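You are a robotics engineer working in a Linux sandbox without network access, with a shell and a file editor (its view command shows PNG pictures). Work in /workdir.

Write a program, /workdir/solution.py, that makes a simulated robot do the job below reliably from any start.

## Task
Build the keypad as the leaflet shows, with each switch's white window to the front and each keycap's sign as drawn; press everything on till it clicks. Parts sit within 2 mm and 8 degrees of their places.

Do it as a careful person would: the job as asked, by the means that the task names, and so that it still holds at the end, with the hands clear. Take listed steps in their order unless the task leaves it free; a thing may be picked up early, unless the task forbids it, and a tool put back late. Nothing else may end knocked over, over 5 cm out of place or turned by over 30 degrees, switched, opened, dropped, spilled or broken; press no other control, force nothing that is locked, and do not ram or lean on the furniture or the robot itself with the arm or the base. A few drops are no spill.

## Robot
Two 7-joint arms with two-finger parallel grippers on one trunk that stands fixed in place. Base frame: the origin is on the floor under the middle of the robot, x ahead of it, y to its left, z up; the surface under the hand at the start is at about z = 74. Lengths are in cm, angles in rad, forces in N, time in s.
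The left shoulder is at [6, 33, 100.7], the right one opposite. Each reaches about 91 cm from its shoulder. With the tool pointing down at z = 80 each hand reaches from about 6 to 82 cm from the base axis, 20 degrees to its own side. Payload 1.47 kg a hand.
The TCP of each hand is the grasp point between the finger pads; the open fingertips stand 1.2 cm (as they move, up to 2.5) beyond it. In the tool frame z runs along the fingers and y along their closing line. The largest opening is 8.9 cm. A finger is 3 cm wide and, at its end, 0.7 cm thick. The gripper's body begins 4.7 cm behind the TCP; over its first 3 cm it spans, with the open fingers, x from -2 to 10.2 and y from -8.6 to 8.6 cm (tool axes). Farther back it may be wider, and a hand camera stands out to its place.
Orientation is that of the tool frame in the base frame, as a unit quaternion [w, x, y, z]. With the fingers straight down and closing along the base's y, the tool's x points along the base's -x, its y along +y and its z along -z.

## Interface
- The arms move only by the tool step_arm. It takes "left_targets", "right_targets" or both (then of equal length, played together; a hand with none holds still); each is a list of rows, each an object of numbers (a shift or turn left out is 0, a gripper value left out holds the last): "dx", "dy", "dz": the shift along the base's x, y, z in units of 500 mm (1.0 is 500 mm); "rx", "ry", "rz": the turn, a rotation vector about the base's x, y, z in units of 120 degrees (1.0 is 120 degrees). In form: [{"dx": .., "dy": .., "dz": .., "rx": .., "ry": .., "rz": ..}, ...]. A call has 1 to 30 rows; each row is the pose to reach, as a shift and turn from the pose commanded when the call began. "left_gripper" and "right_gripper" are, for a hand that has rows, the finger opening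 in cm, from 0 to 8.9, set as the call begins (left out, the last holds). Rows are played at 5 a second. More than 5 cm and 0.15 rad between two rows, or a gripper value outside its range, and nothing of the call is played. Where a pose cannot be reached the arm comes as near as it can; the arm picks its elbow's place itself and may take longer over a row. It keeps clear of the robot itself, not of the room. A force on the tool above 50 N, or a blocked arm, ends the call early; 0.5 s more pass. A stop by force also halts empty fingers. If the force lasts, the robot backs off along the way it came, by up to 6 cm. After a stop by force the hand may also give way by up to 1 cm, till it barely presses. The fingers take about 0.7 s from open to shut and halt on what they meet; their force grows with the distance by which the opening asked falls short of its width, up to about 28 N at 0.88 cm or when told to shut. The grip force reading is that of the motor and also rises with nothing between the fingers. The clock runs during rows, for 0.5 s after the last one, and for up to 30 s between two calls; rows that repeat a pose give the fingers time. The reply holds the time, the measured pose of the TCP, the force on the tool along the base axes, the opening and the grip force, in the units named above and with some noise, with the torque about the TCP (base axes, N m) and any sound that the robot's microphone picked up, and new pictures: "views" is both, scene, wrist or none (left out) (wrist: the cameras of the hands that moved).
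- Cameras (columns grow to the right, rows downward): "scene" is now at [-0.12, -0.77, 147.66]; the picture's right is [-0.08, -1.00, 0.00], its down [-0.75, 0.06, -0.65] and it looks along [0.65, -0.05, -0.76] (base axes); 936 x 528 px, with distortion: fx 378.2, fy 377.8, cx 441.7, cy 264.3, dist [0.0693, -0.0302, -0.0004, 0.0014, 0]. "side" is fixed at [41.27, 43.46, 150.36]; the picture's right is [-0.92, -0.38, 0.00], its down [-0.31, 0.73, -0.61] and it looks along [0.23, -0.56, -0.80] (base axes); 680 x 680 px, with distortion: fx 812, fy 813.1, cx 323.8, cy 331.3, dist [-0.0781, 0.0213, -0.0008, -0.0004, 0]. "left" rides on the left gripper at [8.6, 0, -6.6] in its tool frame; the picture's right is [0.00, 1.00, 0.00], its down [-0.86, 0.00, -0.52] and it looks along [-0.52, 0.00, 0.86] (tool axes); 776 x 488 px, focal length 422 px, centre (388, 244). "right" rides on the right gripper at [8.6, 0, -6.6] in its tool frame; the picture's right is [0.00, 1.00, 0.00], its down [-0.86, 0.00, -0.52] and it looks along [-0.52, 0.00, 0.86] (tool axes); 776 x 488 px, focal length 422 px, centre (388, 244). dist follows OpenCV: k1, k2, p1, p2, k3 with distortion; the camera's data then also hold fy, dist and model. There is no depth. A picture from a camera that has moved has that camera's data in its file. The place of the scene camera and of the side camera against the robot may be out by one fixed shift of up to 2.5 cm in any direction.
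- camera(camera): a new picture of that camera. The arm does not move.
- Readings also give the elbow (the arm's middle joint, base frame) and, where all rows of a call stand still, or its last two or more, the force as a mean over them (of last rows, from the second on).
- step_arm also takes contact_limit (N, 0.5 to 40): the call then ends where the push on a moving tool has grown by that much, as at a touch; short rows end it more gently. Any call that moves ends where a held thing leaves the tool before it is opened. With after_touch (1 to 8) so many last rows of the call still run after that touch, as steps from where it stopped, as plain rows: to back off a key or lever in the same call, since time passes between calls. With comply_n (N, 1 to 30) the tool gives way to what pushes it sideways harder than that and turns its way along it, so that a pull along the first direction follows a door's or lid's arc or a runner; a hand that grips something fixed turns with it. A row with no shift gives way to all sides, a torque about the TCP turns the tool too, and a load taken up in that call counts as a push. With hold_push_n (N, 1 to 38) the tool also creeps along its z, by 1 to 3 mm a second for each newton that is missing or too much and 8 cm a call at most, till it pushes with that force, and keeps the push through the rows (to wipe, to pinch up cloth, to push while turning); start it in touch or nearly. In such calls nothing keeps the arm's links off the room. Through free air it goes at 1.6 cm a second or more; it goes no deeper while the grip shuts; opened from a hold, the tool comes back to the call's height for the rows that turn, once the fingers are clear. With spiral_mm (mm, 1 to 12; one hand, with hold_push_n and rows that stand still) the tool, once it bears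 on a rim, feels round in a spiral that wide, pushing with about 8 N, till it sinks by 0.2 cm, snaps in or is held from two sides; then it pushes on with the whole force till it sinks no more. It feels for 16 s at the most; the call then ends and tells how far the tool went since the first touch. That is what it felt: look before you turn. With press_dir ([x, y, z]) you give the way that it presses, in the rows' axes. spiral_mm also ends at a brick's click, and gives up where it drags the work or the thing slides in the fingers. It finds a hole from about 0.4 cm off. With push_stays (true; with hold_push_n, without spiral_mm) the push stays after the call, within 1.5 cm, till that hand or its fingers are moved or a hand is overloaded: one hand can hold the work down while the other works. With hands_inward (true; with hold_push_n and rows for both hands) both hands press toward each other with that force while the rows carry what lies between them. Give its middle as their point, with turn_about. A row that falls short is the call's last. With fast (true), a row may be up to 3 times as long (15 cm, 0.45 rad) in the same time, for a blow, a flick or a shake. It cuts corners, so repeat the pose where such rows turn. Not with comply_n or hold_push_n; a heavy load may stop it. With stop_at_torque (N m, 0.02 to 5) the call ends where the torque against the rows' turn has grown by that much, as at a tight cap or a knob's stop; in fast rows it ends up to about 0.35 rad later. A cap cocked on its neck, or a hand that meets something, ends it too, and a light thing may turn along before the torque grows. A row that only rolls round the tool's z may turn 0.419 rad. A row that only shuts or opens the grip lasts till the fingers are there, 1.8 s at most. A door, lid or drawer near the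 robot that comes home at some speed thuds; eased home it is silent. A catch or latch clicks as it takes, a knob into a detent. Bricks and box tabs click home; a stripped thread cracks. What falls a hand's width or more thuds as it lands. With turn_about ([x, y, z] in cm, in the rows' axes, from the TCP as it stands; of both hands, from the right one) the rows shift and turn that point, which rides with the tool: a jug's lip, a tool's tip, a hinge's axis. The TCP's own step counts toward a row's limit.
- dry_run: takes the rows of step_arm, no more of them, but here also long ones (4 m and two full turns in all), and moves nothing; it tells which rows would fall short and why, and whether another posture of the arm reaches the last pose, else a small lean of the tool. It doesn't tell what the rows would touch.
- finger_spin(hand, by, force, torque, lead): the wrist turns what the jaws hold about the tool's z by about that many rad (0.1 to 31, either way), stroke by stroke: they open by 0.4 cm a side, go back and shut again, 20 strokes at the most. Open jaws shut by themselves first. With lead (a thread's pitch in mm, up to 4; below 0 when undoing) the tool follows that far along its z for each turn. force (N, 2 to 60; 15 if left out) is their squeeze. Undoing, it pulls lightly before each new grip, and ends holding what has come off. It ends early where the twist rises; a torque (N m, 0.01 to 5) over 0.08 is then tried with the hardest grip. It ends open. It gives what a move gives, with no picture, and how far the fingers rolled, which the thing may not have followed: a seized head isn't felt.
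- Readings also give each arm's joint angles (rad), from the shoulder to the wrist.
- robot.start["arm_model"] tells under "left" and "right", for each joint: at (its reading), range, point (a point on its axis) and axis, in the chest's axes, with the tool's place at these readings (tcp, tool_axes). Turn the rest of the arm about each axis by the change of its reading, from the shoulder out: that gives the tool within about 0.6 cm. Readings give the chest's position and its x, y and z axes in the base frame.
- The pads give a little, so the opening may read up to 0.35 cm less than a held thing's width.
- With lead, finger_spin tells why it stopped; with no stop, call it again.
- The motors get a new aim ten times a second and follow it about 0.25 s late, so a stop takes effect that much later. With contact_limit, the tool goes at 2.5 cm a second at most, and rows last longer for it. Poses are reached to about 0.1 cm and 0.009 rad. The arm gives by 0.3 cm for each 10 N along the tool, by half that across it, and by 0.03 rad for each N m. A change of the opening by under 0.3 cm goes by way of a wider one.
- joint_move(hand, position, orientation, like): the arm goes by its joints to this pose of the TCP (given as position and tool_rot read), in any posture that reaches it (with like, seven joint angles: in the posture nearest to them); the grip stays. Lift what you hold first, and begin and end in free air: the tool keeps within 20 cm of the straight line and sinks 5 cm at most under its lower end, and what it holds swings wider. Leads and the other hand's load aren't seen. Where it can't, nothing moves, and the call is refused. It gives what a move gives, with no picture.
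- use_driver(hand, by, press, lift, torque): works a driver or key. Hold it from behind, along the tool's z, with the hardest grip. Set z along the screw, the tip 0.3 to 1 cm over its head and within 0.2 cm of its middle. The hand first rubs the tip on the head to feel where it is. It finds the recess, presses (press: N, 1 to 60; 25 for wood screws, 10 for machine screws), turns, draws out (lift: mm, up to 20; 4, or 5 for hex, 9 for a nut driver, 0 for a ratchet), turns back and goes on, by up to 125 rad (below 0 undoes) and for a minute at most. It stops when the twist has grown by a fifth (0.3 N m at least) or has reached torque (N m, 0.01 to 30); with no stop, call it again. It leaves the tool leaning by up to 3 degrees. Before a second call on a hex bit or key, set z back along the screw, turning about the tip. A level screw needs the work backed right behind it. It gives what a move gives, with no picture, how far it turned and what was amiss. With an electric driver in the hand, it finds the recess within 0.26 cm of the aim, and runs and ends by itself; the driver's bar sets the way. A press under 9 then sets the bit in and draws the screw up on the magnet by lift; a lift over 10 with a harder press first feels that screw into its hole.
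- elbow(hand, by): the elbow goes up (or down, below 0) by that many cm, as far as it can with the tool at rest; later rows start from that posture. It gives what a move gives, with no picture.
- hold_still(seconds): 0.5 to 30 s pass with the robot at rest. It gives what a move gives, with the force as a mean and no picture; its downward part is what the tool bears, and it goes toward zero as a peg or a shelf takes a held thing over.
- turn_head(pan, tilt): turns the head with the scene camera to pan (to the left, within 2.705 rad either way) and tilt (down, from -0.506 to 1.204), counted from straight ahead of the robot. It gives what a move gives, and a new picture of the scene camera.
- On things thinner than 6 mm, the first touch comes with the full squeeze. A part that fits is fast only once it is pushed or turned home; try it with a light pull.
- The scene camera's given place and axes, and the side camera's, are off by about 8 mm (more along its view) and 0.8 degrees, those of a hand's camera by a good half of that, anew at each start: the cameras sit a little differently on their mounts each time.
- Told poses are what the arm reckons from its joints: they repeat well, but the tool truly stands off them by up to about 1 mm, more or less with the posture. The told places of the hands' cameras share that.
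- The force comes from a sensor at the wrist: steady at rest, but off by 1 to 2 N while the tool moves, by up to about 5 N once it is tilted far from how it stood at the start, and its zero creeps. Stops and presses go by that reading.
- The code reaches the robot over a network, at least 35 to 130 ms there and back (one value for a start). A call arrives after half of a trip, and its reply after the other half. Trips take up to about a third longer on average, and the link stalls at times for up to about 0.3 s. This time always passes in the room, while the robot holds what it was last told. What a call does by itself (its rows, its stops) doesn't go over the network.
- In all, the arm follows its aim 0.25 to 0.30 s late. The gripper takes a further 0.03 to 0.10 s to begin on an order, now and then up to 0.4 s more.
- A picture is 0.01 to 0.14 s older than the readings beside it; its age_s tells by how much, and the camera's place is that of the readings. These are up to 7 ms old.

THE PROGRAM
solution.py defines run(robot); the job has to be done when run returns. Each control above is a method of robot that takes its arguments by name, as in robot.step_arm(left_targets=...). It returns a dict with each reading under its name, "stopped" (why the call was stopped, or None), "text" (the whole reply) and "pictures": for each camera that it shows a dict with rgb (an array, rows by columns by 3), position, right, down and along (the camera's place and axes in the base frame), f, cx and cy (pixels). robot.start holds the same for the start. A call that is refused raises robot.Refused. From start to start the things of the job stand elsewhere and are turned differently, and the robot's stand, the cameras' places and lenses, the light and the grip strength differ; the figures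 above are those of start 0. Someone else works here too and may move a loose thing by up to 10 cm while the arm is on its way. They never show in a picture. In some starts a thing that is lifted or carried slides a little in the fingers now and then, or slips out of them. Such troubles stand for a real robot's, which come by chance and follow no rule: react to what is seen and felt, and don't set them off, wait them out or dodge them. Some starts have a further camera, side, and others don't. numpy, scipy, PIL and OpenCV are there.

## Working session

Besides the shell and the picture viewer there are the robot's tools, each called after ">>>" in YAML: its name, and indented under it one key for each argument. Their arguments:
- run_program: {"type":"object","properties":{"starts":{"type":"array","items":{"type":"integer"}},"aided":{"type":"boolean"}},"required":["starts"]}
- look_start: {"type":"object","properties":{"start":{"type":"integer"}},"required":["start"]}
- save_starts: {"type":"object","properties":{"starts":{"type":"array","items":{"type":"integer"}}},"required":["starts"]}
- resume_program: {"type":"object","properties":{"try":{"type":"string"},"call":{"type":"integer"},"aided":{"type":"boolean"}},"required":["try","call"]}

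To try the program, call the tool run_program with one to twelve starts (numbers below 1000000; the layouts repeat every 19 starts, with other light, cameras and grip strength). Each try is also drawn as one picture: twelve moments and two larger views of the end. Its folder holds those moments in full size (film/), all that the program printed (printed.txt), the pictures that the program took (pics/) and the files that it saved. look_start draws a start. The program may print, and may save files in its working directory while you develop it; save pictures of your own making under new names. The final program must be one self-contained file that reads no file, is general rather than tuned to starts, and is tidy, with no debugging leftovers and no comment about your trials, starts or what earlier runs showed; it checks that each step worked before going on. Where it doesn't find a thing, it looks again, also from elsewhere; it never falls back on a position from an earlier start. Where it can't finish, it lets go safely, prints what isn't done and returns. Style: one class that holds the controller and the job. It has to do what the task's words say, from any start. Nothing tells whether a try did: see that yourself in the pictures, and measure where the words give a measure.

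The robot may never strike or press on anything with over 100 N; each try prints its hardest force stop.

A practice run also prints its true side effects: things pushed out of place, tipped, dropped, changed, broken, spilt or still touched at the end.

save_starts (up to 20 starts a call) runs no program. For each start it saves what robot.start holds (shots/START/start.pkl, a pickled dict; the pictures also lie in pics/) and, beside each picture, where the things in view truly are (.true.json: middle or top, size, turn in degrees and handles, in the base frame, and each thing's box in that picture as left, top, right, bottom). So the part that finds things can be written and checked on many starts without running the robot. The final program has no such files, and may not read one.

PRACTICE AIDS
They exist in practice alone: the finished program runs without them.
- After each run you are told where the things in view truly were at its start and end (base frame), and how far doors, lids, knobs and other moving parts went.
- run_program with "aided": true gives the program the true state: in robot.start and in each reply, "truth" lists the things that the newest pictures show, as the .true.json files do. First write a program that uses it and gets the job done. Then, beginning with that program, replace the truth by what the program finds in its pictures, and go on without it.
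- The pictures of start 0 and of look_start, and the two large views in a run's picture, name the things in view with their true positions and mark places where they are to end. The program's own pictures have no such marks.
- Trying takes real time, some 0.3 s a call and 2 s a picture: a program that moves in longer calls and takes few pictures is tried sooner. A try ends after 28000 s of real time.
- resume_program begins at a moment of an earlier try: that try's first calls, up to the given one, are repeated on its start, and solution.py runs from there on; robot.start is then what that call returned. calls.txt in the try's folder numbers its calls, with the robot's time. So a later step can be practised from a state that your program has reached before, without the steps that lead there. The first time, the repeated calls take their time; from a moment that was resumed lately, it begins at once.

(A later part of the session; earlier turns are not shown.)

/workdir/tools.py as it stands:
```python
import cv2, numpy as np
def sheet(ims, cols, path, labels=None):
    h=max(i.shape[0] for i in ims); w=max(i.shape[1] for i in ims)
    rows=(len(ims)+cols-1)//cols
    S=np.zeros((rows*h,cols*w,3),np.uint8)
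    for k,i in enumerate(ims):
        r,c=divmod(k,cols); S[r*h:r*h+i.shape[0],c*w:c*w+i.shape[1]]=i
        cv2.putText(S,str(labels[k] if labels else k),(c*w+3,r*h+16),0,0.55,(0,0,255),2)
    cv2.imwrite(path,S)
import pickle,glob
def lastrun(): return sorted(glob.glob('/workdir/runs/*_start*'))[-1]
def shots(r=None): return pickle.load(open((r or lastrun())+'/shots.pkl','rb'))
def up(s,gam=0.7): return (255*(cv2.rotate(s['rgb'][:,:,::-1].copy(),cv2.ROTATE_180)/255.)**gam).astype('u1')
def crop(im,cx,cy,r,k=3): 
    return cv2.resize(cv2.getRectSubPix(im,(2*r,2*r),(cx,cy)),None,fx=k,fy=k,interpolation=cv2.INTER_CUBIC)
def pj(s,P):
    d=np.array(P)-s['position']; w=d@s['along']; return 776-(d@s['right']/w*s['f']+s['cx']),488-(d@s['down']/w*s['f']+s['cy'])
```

View /workdir/v/a.png

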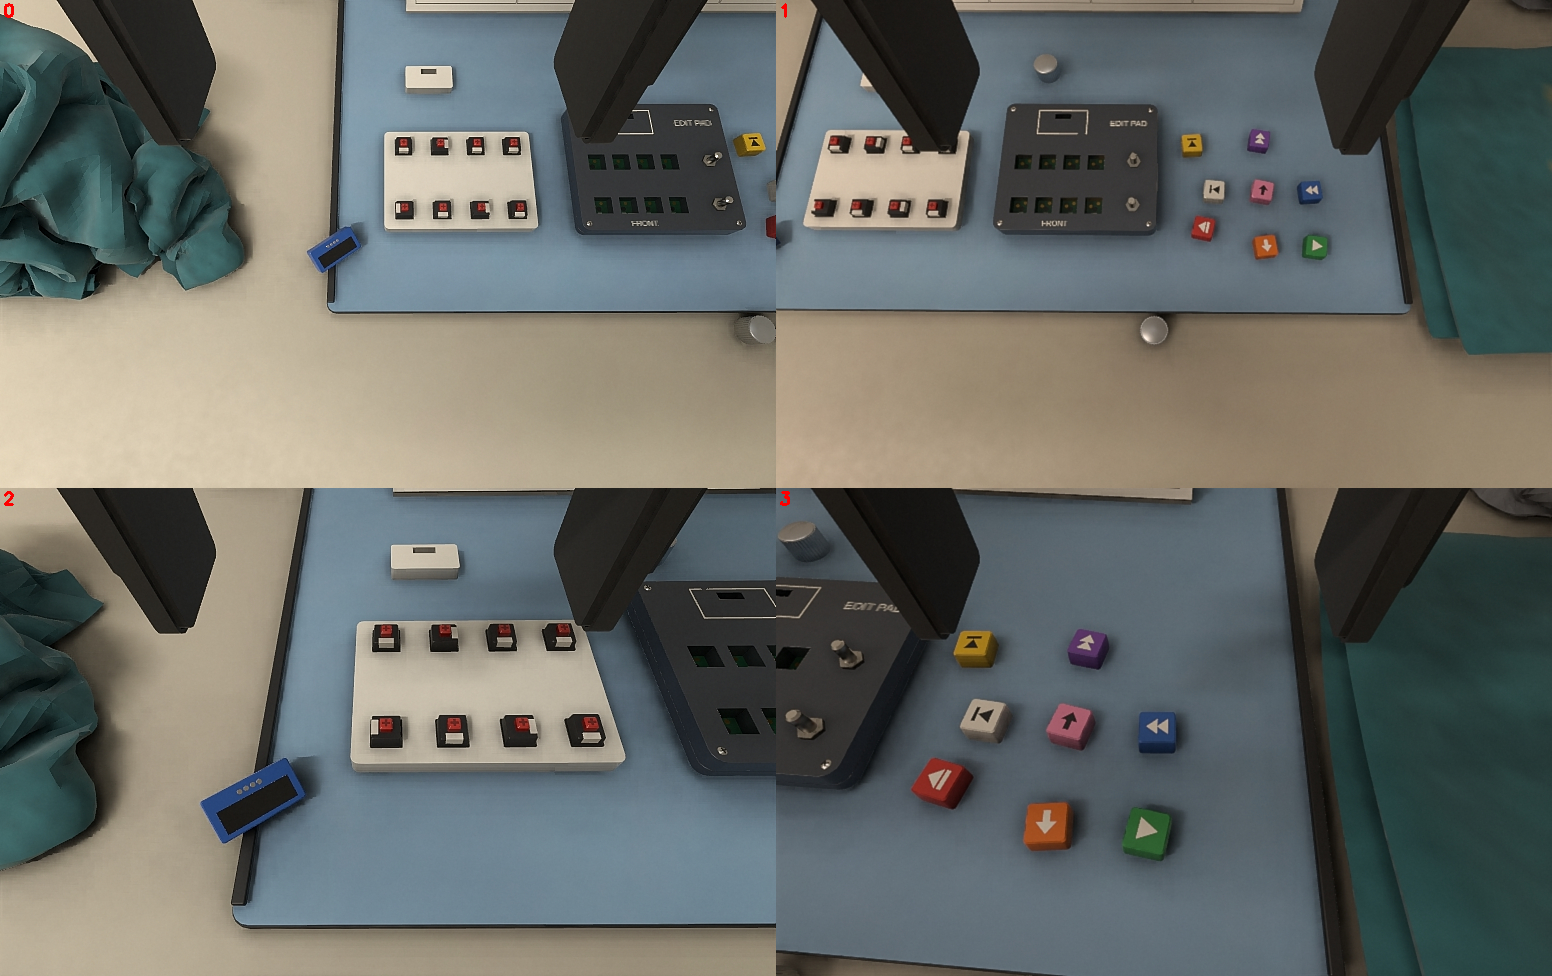

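View /workdir/v/b.png

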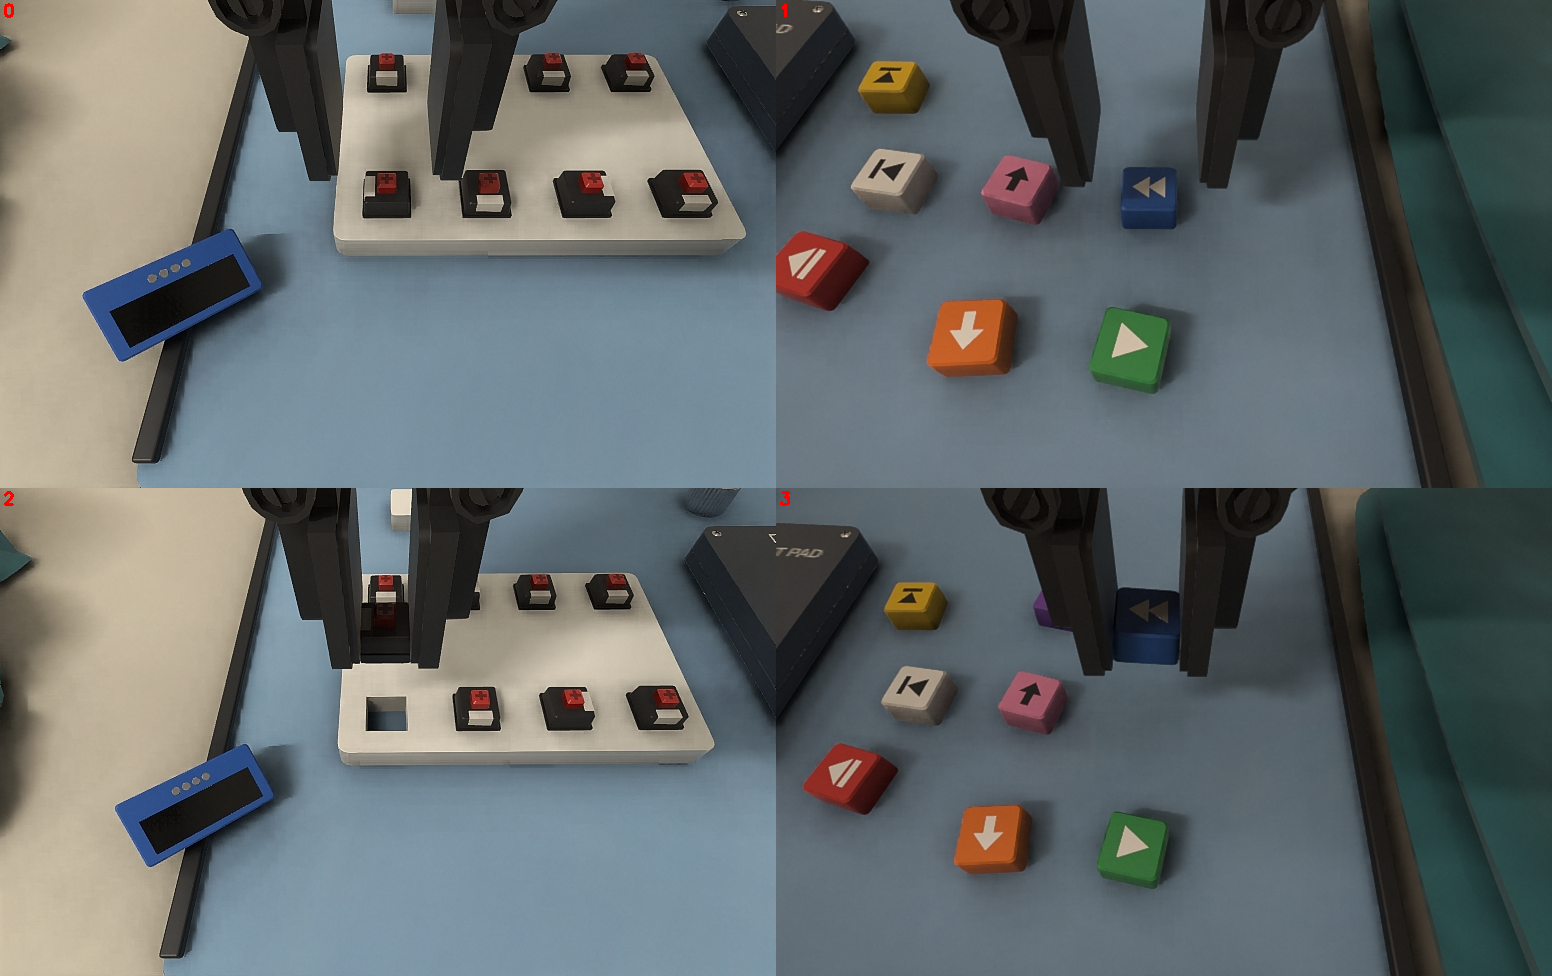

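```bash
cd /workdir && python3 -c "
from tools import *
S=shots('runs/006_start17')
sheet([up(S[i],.8) for i in (8,9,10,13,24,25)],2,'v/a.png')
S=shots('runs/003_start17')
sheet([up(S[i],1) for i in (0,1,2,3)],2,'v/b.png')
"; cat runs/006_start17/log.txt | cut -c1-170 | sed -n 1,400p | grep -v NOTE | tail -130
```

```text
  step t 227.2 p [56.09, -2.34, 79.49] F [-1.6, 1.4, 5.6] M [0.0, 0.07, 0.01] w 1.4 g 28.4 
  step t 228.2 p [56.09, -2.33, 79.49] F [-0.2, 0.1, 6.3] M [0.0, 0.05, 0.0] w 1.4 g 27.9 
  step t 229.3 p [56.09, -2.34, 79.48] F [-1.5, 1.1, 9.3] M [0.0, 0.07, 0.02] w 1.4 g 28.1 
  step t 230.3 p [56.1, -2.35, 79.48] F [-2.5, 1.5, 11.0] M [0.05, 0.09, 0.03] w 1.4 g 28.4 
  step t 231.3 p [56.11, -2.35, 79.47] F [-4.1, 2.6, 14.2] M [0.1, 0.15, 0.03] w 1.4 g 28.4 
  step t 232.3 p [56.12, -2.36, 79.47] F [-4.9, 3.2, 15.7] M [0.1, 0.18, 0.04] w 1.4 g 27.8 
  step t 233.3 p [56.13, -2.38, 79.49] F [-6.2, 4.0, 19.2] M [0.18, 0.25, 0.06] w 1.4 g 28.3 
  step t 234.4 p [56.17, -2.39, 79.49] F [-6.4, 4.0, 20.9] M [0.23, 0.24, 0.06] w 1.4 g 28.6 
  spiral t 251.2 p [55.17, -2.65, 79.38] F [-8.3, -6.6, 8.6] M [-0.12, 0.17, 0.17] w 1.4 g 28.1 
  open t 253.2 p [55.16, -2.66, 79.38] F [0.1, 0.4, 0.0] M [-0.07, 0.01, 0.0] w 2.31 g 0.1 
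sw7 grip t 262.4 p [55.74, 8.87, 78.33] F [0.1, 0.6, -0.2] M [-0.09, 0.02, 0.01] w 1.4 g 28.2 
OFFSET (-0.35, 0, 0, 0)
sw7 hover t 268.2 p [55.58, -4.49, 80.75] F [0.0, 0.4, -0.1] M [-0.07, 0.0, 0.0] w 1.4 g 27.2 
  touch t 271.7 p [55.51, -4.53, 79.61] F [-0.1, 0.4, 1.5] M [-0.02, 0.04, 0.01] w 1.4 g 27.7 stop
  step t 272.7 p [55.53, -4.55, 79.56] F [-0.7, 0.6, 2.9] M [0.01, 0.05, 0.01] w 1.4 g 28.0 
  step t 273.7 p [55.55, -4.57, 79.53] F [-1.3, 0.9, 4.9] M [0.04, 0.07, 0.02] w 1.4 g 28.1 
  step t 274.7 p [55.56, -4.57, 79.52] F [-1.8, 0.8, 6.4] M [0.03, 0.1, 0.04] w 1.4 g 28.1 
  step t 275.7 p [55.56, -4.58, 79.51] F [-2.5, 1.1, 8.1] M [0.06, 0.12, 0.04] w 1.4 g 27.9 
  step t 276.8 p [55.58, -4.55, 79.51] F [-3.9, 2.6, 11.4] M [0.14, 0.23, 0.03] w 1.4 g 27.9 
  more t 278.0 p [55.59, -4.55, 79.5] F [-7.0, 5.4, 16.8] M [0.24, 0.34, 0.06] w 1.4 g 27.7 
  open t 280.5 p [55.59, -4.54, 79.55] F [0.0, 0.7, -0.3] M [-0.1, 0.01, 0.0] w 2.29 g 0.0 
scr grip t 293.0 p [66.04, 11.62, 77.66] F [0.0, 0.3, 0.8] M [-0.02, 0.0, -0.02] w 4.0 g 27.6 
scr hover t 299.0 p [64.17, -1.32, 80.79] F [0.2, 0.5, -0.1] M [-0.08, 0.03, 0.0] w 4.0 g 27.5 
  touch t 302.4 p [64.18, -1.33, 79.81] F [0.1, 0.3, 0.5] M [-0.06, 0.03, 0.0] w 4.0 g 27.7 stop
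  step t 303.4 p [64.19, -1.34, 79.8] F [0.1, 0.3, 2.1] M [-0.05, 0.03, 0.0] w 4.0 g 27.5 
  step t 304.4 p [64.21, -1.35, 79.8] F [-1.1, 1.1, 5.1] M [-0.03, 0.08, 0.0] w 4.0 g 28.1 
  step t 305.4 p [64.21, -1.36, 79.8] F [-0.4, 1.1, 5.7] M [-0.02, 0.02, 0.0] w 4.0 g 27.8 
  step t 306.4 p [64.22, -1.38, 79.79] F [-1.6, 1.9, 8.3] M [-0.02, 0.06, 0.0] w 4.0 g 27.8 
  step t 307.5 p [64.25, -1.4, 79.79] F [-1.8, 1.4, 9.4] M [-0.06, 0.07, 0.0] w 4.0 g 28.1 
  step t 308.5 p [64.28, -1.41, 79.79] F [-3.0, 2.1, 12.0] M [-0.02, 0.1, -0.01] w 4.0 g 27.6 
  step t 309.5 p [64.33, -1.45, 79.77] F [-3.8, 2.5, 13.4] M [-0.01, 0.12, 0.0] w 4.0 g 28.5 
  step t 310.5 p [64.37, -1.48, 79.76] F [-3.6, 3.0, 15.6] M [0.0, 0.11, 0.0] w 4.0 g 28.4 
  step t 311.6 p [64.4, -1.49, 79.75] F [-3.8, 2.1, 16.6] M [0.0, 0.1, 0.0] w 4.0 g 27.6 
  step t 312.6 p [64.43, -1.52, 79.75] F [-3.5, 2.4, 18.6] M [0.03, 0.09, 0.0] w 4.0 g 28.2 
  spiral t 321.2 p [65.04, -1.24, 79.1] F [-0.2, 0.7, 1.2] M [0.01, 0.09, -0.01] w 4.0 g 28.0 stop
  open t 322.8 p [65.14, -1.24, 79.02] F [0.1, 0.3, -0.2] M [-0.05, 0.03, 0.0] w 4.99 g 0.0 
cap0 grip t 341.2 p [57.68, -23.22, 77.45] F [0.0, -0.7, -0.3] M [0.11, 0.0, -0.01] w 1.77 g 27.9 
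OFFSET (0, 0, 0)
cap0 hover t 347.9 p [59.92, 1.8, 81.3] F [-0.3, -0.7, -0.3] M [0.1, -0.05, 0.0] w 1.77 g 28.0 
  touch t 351.6 p [59.92, 1.81, 80.13] F [-0.2, -0.7, 0.7] M [0.11, -0.02, 0.0] w 1.77 g 28.0 stop
  step t 352.6 p [59.95, 1.84, 80.1] F [-0.3, -0.9, 2.7] M [0.11, 0.0, -0.01] w 1.77 g 27.7 
  step t 353.6 p [60.01, 1.88, 80.12] F [-0.6, -1.0, 4.1] M [0.08, -0.01, 0.0] w 1.77 g 28.2 
  step t 354.7 p [59.99, 1.87, 80.11] F [-0.1, -0.6, 5.3] M [0.08, 0.02, 0.0] w 1.77 g 27.5 
  step t 355.7 p [60.0, 1.88, 80.1] F [-0.3, -0.8, 7.8] M [0.07, 0.03, 0.01] w 1.77 g 28.5 
  step t 356.7 p [60.03, 1.91, 80.1] F [-0.6, -1.0, 9.4] M [0.05, 0.04, 0.01] w 1.77 g 28.5 
  step t 357.7 p [60.09, 1.97, 80.08] F [-1.0, -1.7, 12.2] M [0.03, 0.09, 0.01] w 1.77 g 28.0 
  step t 358.7 p [60.1, 1.97, 80.08] F [-0.2, -0.9, 13.2] M [0.03, 0.09, 0.0] w 1.77 g 27.8 
  step t 359.7 p [60.13, 1.97, 80.06] F [-0.9, -1.6, 15.7] M [-0.01, 0.11, 0.0] w 1.77 g 28.2 
  step t 360.8 p [60.18, 1.98, 80.03] F [-0.7, -1.9, 17.1] M [0.0, 0.14, 0.01] w 1.77 g 28.0 
  step t 361.8 p [60.22, 1.97, 79.99] F [0.3, -1.8, 18.0] M [0.0, 0.13, 0.02] w 1.77 g 28.2 
  spiral t 379.2 p [61.38, 2.14, 79.11] F [0.2, -2.5, 20.8] M [-0.03, 0.26, 0.04] w 1.77 g 28.1 
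  open t 381.8 p [61.4, 2.1, 79.14] F [1.9, -1.7, -0.1] M [0.07, 0.0, 0.04] w 2.65 g 0.0 
cap1 grip t 392.0 p [52.7, -23.24, 77.44] F [0.1, -0.5, -0.5] M [0.07, 0.02, 0.0] w 1.77 g 27.6 
OFFSET (0.1, 0, 0)
cap1 hover t 398.7 p [60.0, -0.36, 81.32] F [-0.2, -0.6, -0.5] M [0.1, -0.02, 0.0] w 1.77 g 27.5 
  touch t 402.3 p [60.02, -0.33, 80.13] F [0.0, -0.8, 0.6] M [0.1, 0.01, 0.0] w 1.77 g 28.1 stop
  step t 403.3 p [60.0, -0.32, 80.11] F [0.3, -0.5, 2.5] M [0.06, 0.03, 0.0] w 1.77 g 27.9 
  step t 404.4 p [60.06, -0.27, 80.11] F [0.0, -0.8, 4.0] M [0.08, 0.07, 0.0] w 1.77 g 27.9 
  step t 405.4 p [60.05, -0.28, 80.11] F [0.2, -0.4, 5.2] M [0.07, 0.06, 0.0] w 1.77 g 28.1 
  step t 406.4 p [60.13, -0.25, 79.94] F [1.4, -0.1, 5.8] M [0.07, 0.03, 0.0] w 1.77 g 27.7 
  step t 407.4 p [60.16, -0.25, 79.93] F [0.3, -0.8, 7.8] M [0.03, 0.11, 0.01] w 1.77 g 28.1 
  step t 408.4 p [60.16, -0.24, 79.93] F [1.0, -1.2, 9.5] M [0.05, 0.13, 0.01] w 1.77 g 28.2 
  step t 409.5 p [60.16, -0.23, 79.92] F [0.1, -2.1, 12.7] M [0.01, 0.17, 0.02] w 1.77 g 28.6 
  step t 410.5 p [60.16, -0.23, 79.92] F [-0.5, -3.0, 14.3] M [0.02, 0.2, 0.02] w 1.77 g 28.1 
  step t 411.5 p [60.17, -0.22, 79.92] F [-1.1, -3.5, 16.0] M [-0.01, 0.22, 0.04] w 1.77 g 27.7 
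  step t 412.5 p [60.17, -0.22, 79.91] F [-2.3, -4.9, 19.1] M [-0.05, 0.32, 0.05] w 1.77 g 27.3 
  spiral t 429.8 p [60.73, -0.28, 79.63] F [0.9, -0.8, 15.3] M [0.12, 0.25, -0.03] w 1.77 g 27.9 
  open t 432.3 p [60.76, -0.32, 79.7] F [2.0, -1.6, -0.6] M [0.08, -0.04, 0.03] w 2.6 g 0.1 
cap2 grip t 443.4 p [62.73, -19.05, 77.52] F [0.3, -0.9, 0.6] M [0.05, 0.0, 0.0] w 1.77 g 27.5 
OFFSET (0, 0.15, 0)
cap2 hover t 450.7 p [59.86, -2.25, 81.24] F [0.2, -0.5, -0.2] M [0.08, 0.03, 0.01] w 1.77 g 28.4 
  touch t 454.1 p [59.88, -2.17, 80.23] F [0.0, -0.6, 0.6] M [0.1, -0.01, 0.01] w 1.77 g 28.3 stop
  step t 455.1 p [59.91, -2.24, 80.18] F [-0.1, -0.4, 3.1] M [0.08, 0.04, 0.0] w 1.77 g 28.1 
  step t 456.1 p [59.93, -2.22, 80.18] F [0.1, -0.6, 4.5] M [0.06, 0.01, 0.0] w 1.77 g 27.5 
  step t 457.1 p [59.92, -2.19, 80.17] F [-0.2, -0.8, 5.7] M [0.04, 0.01, 0.01] w 1.77 g 27.8 
  step t 458.2 p [59.99, -2.17, 80.17] F [-0.4, -1.2, 8.7] M [0.07, 0.08, 0.0] w 1.77 g 27.4 
  step t 459.2 p [60.05, -2.28, 79.97] F [0.9, -1.1, 7.0] M [0.15, -0.03, 0.02] w 1.77 g 28.0 
  step t 460.2 p [60.05, -2.28, 79.96] F [-0.4, -2.4, 10.2] M [0.15, 0.01, 0.01] w 1.77 g 27.8 
  step t 461.2 p [60.05, -2.28, 79.96] F [-0.9, -3.0, 11.9] M [0.14, 0.03, 0.03] w 1.77 g 27.9 
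  step t 462.2 p [60.05, -2.28, 79.96] F [-1.8, -3.6, 13.5] M [0.15, 0.03, 0.03] w 1.77 g 27.9 
  step t 463.3 p [60.06, -2.27, 79.95] F [-2.9, -4.8, 16.8] M [0.12, 0.1, 0.06] w 1.77 g 27.6 
  step t 464.3 p [60.06, -2.27, 79.95] F [-3.6, -5.5, 18.4] M [0.12, 0.12, 0.03] w 1.77 g 27.8 
  spiral t 481.9 p [61.16, -2.4, 79.21] F [1.3, 0.7, 17.3] M [0.29, 0.1, 0.0] w 1.77 g 27.9 
  open t 483.9 p [61.2, -2.45, 79.21] F [1.8, -1.8, -0.3] M [0.12, -0.05, 0.03] w 2.55 g 0.1 
cap3 grip t 493.4 p [52.72, -14.8, 77.47] F [-0.2, -0.7, -0.6] M [0.1, -0.03, 0.0] w 1.79 g 28.3 
OFFSET (0, 0, 6)
cap3 hover t 499.6 p [59.86, -4.52, 81.29] F [-0.1, -1.1, -0.1] M [0.17, -0.01, 0.0] w 1.79 g 28.2 
  touch t 503.3 p [59.93, -4.42, 80.1] F [-0.1, -0.9, 0.7] M [0.13, 0.0, 0.0] w 1.79 g 27.8 stop
  step t 504.4 p [59.95, -4.51, 80.1] F [-0.4, -0.9, 2.8] M [0.15, 0.01, 0.0] w 1.79 g 28.3 
  step t 505.4 p [59.92, -4.5, 80.09] F [-0.8, -1.2, 4.3] M [0.1, 0.01, 0.0] w 1.79 g 27.9 
  step t 506.5 p [59.94, -4.42, 80.06] F [-0.1, -1.2, 5.8] M [0.09, 0.03, 0.0] w 1.79 g 27.9 
  step t 507.5 p [60.02, -4.44, 79.99] F [-0.5, -1.2, 7.1] M [0.19, -0.05, 0.01] w 1.79 g 27.8 
  step t 508.5 p [60.02, -4.44, 79.98] F [-0.8, -1.6, 8.6] M [0.19, -0.02, 0.01] w 1.79 g 28.3 
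  step t 509.5 p [60.02, -4.43, 79.98] F [-2.1, -2.7, 12.1] M [0.17, 0.0, 0.01] w 1.79 g 27.6 
  step t 510.5 p [60.03, -4.43, 79.97] F [-2.7, -3.2, 13.6] M [0.15, 0.02, 0.03] w 1.79 g 28.3 
  step t 511.5 p [60.03, -4.42, 79.97] F [-4.1, -4.5, 16.9] M [0.14, 0.04, 0.03] w 1.79 g 28.0 
  step t 512.5 p [60.04, -4.42, 79.96] F [-4.9, -5.3, 18.7] M [0.14, 0.06, 0.03] w 1.79 g 28.2 
  step t 513.6 p [60.05, -4.41, 79.96] F [-5.6, -5.9, 20.4] M [0.14, 0.07, 0.01] w 1.79 g 27.8 
  spiral t 523.8 p [60.9, -5.31, 79.6] F [3.5, -0.3, 1.5] M [0.18, -0.1, -0.05] w 1.79 g 27.9 
  open t 525.8 p [60.94, -5.34, 79.62] F [1.6, -1.8, 0.3] M [0.13, -0.06, -0.01] w 2.65 g 0.1 
knob grip t 536.9 p [49.25, -6.23, 77.56] F [-0.1, -1.2, -0.3] M [0.18, -0.02, 0.0] w 2.16 g 27.6 
knob hover t 542.4 p [59.94, -7.79, 81.58] F [-0.2, -1.0, -0.4] M [0.15, -0.03, 0.0] w 2.16 g 27.8 
  touch t 545.6 p [59.97, -7.81, 80.55] F [-0.1, -1.1, 0.2] M [0.18, -0.03, 0.0] w 2.16 g 27.5 stop
  step t 546.6 p [59.98, -7.81, 80.54] F [-0.2, -1.4, 2.0] M [0.16, 0.01, 0.0] w 2.16 g 27.7 
  step t 547.6 p [59.96, -7.8, 80.53] F [0.4, -1.7, 5.1] M [0.16, -0.01, 0.01] w 2.16 g 27.7 
  step t 548.7 p [59.99, -7.78, 80.52] F [-1.3, -2.3, 6.9] M [0.11, 0.05, 0.01] w 2.16 g 28.4 
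  step t 549.7 p [60.03, -7.76, 80.46] F [0.3, -2.3, 8.2] M [0.1, 0.01, 0.02] w 2.13 g 27.9 
  step t 550.7 p [60.08, -7.74, 80.42] F [0.0, -2.4, 8.8] M [0.09, 0.01, 0.01] w 2.13 g 28.4 
  step t 551.7 p [60.12, -7.76, 80.33] F [1.2, -2.2, 10.2] M [0.06, 0.01, 0.02] w 2.13 g 27.7 
  step t 552.7 p [60.19, -7.76, 80.27] F [1.5, -2.3, 10.6] M [0.07, -0.03, 0.03] w 2.13 g 27.2 
  step t 553.7 p [60.22, -7.75, 80.18] F [3.0, -2.2, 11.6] M [0.08, -0.03, 0.03] w 2.13 g 27.9 
  step t 554.7 p [60.28, -7.75, 80.06] F [4.5, -1.8, 12.2] M [0.07, -0.03, 0.03] w 2.13 g 28.4 
  step t 555.8 p [60.33, -7.73, 79.98] F [4.8, -2.1, 12.5] M [0.1, -0.03, 0.03] w 2.13 g 27.7 
  spiral t 564.0 p [60.57, -8.06, 79.19] F [0.3, -1.5, 1.2] M [0.14, -0.09, 0.01] w 2.16 g 28.1 stop
  open t 565.7 p [60.59, -8.06, 79.14] F [-0.4, -1.6, 0.9] M [0.19, -0.08, 0.0] w 3.2 g 0.1 
knob grip t 575.7 p [72.46, -27.09, 77.56] F [-0.1, -0.7, -0.2] M [0.16, -0.01, 0.0] w 2.21 g 27.9 
knob hover t 582.0 p [56.03, -7.78, 81.57] F [-0.2, -1.0, -0.6] M [0.15, -0.03, 0.0] w 2.21 g 27.6 
  touch t 585.3 p [56.11, -7.79, 80.51] F [-0.2, -0.8, -0.2] M [0.13, -0.05, 0.0] w 2.21 g 27.6 stop
  step t 586.3 p [56.11, -7.78, 80.5] F [-0.3, -1.1, 2.0] M [0.11, -0.01, 0.01] w 2.21 g 28.4 
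  step t 587.4 p [56.12, -7.76, 80.49] F [-1.1, -2.1, 5.4] M [0.06, 0.04, 0.01] w 2.21 g 27.9 
  step t 588.4 p [56.14, -7.74, 80.48] F [-1.4, -2.4, 7.1] M [0.04, 0.06, 0.01] w 2.21 g 28.0 
  step t 589.4 p [56.16, -7.71, 80.43] F [0.5, -1.3, 9.4] M [0.05, 0.07, 0.01] w 2.21 g 27.6 
  step t 590.4 p [56.22, -7.7, 80.36] F [0.6, -1.2, 9.5] M [0.07, 0.05, 0.01] w 2.21 g 28.2 
  step t 591.4 p [56.3, -7.67, 80.23] F [2.0, -0.8, 8.9] M [0.08, 0.02, 0.01] w 2.16 g 27.2 
  step t 592.5 p [56.36, -7.67, 80.17] F [1.9, -1.4, 9.8] M [0.09, 0.02, 0.02] w 2.16 g 27.8 
  step t 593.5 p [56.4, -7.65, 80.07] F [3.2, -0.9, 10.4] M [0.1, -0.02, 0.02] w 2.16 g 28.1 
  step t 594.5 p [56.45, -7.63, 79.86] F [4.3, 0.0, 9.5] M [0.12, -0.02, 0.02] w 2.16 g 27.6 
  step t 595.5 p [56.5, -7.65, 79.69] F [5.8, 0.3, 8.8] M [0.12, -0.05, 0.02] w 2.16 g 27.7 
  spiral t 603.4 p [56.65, -7.56, 79.3] F [-0.7, -2.2, 1.1] M [0.11, -0.02, 0.01] w 2.16 g 28.4 stop
  open t 605.0 p [56.65, -7.52, 79.35] F [-0.5, -1.1, 0.9] M [0.17, 0.0, 0.01] w 3.2 g 0.1 
```

View /workdir/v/a.png

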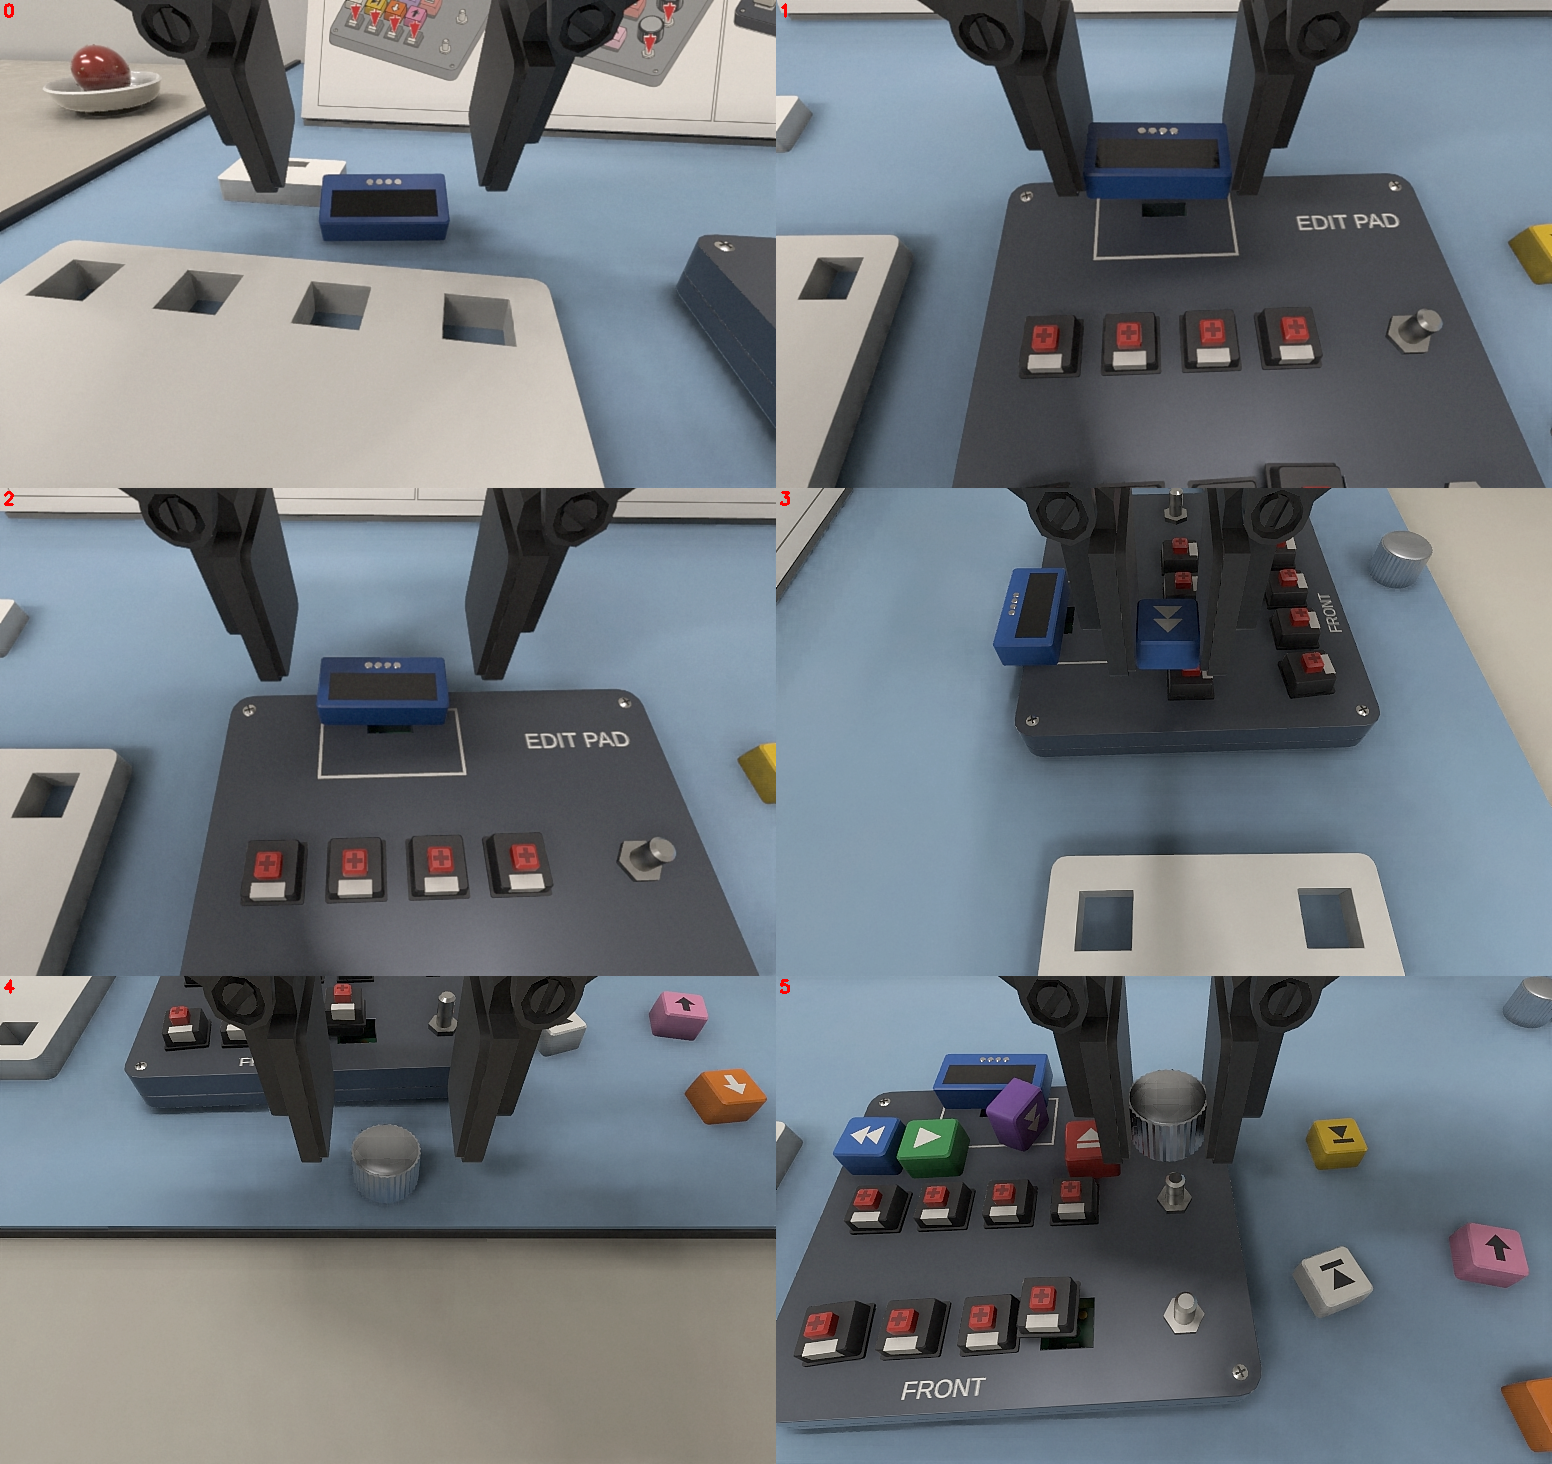

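View /workdir/v/b.png

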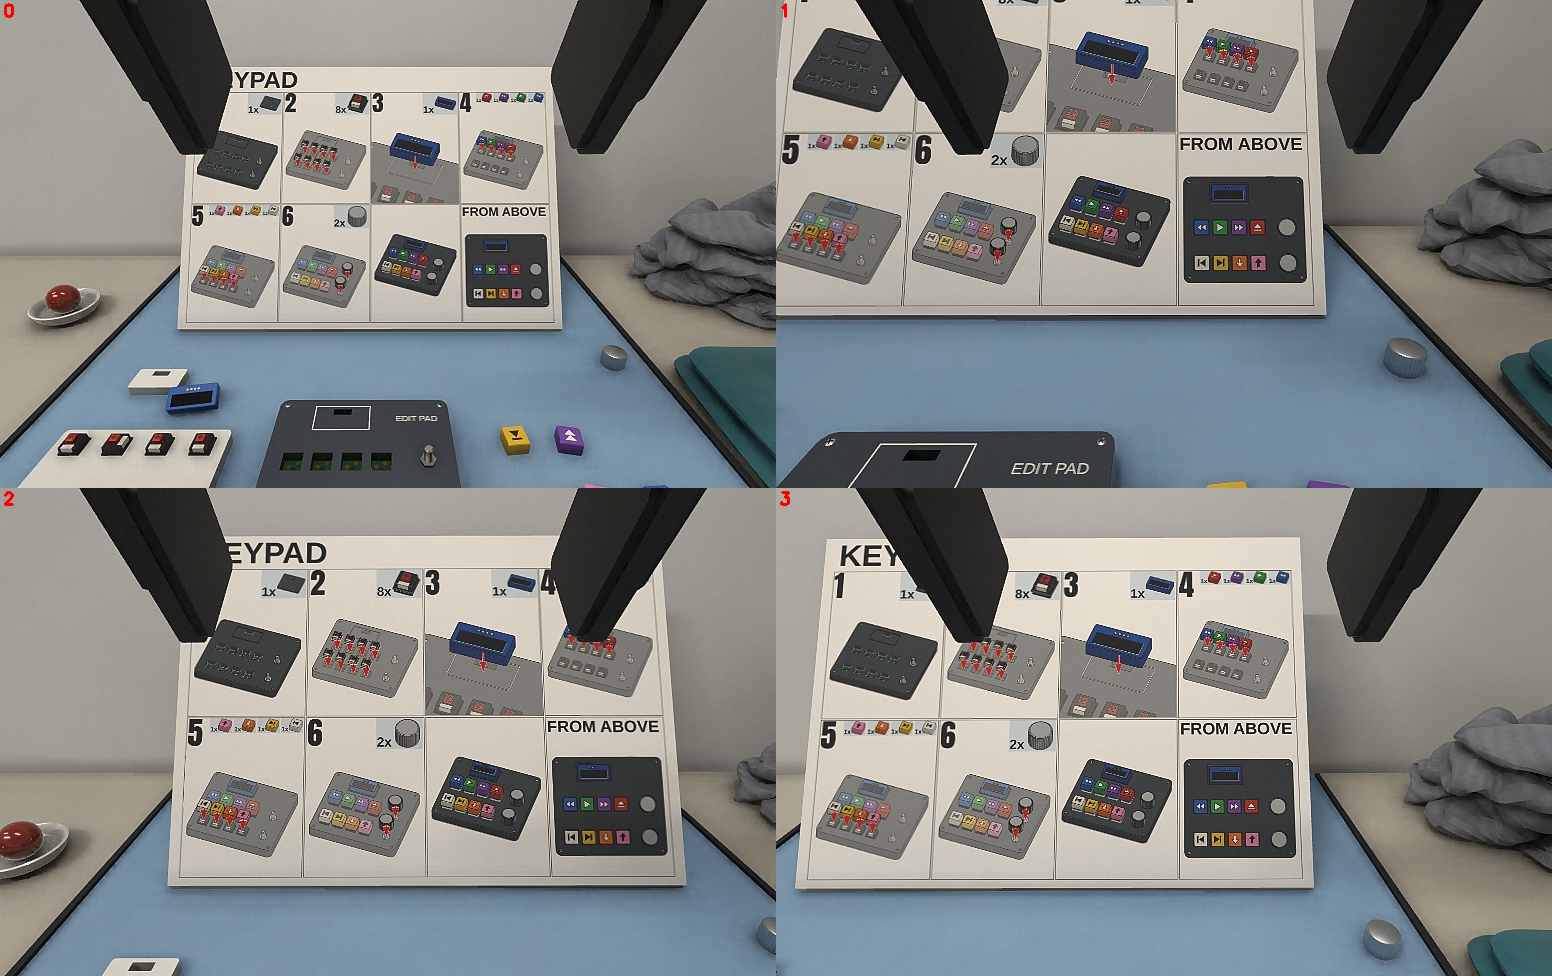

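```bash
cd /workdir && python3 -c "
from tools import *
S=shots('runs/005_start17')
sheet([up(S[i],.6) for i in (7,8,10,11,12,13)],2,'v/a.png')
S=shots('runs/008_start19')
ims=[]
for r in (19,20,21):
  S=shots('runs/008_start%d'%r)
  for i in (8,14,20,26): ims.append(crop(up(S[i],.5),388,150,48,4))
S=shots('runs/008_start21')
for i in (4,10,16,22): ims.append(crop(up(S[i],.5),388,200,48,4))
sheet(ims,4,'v/b.png')
"
```

```text
(no output)
```

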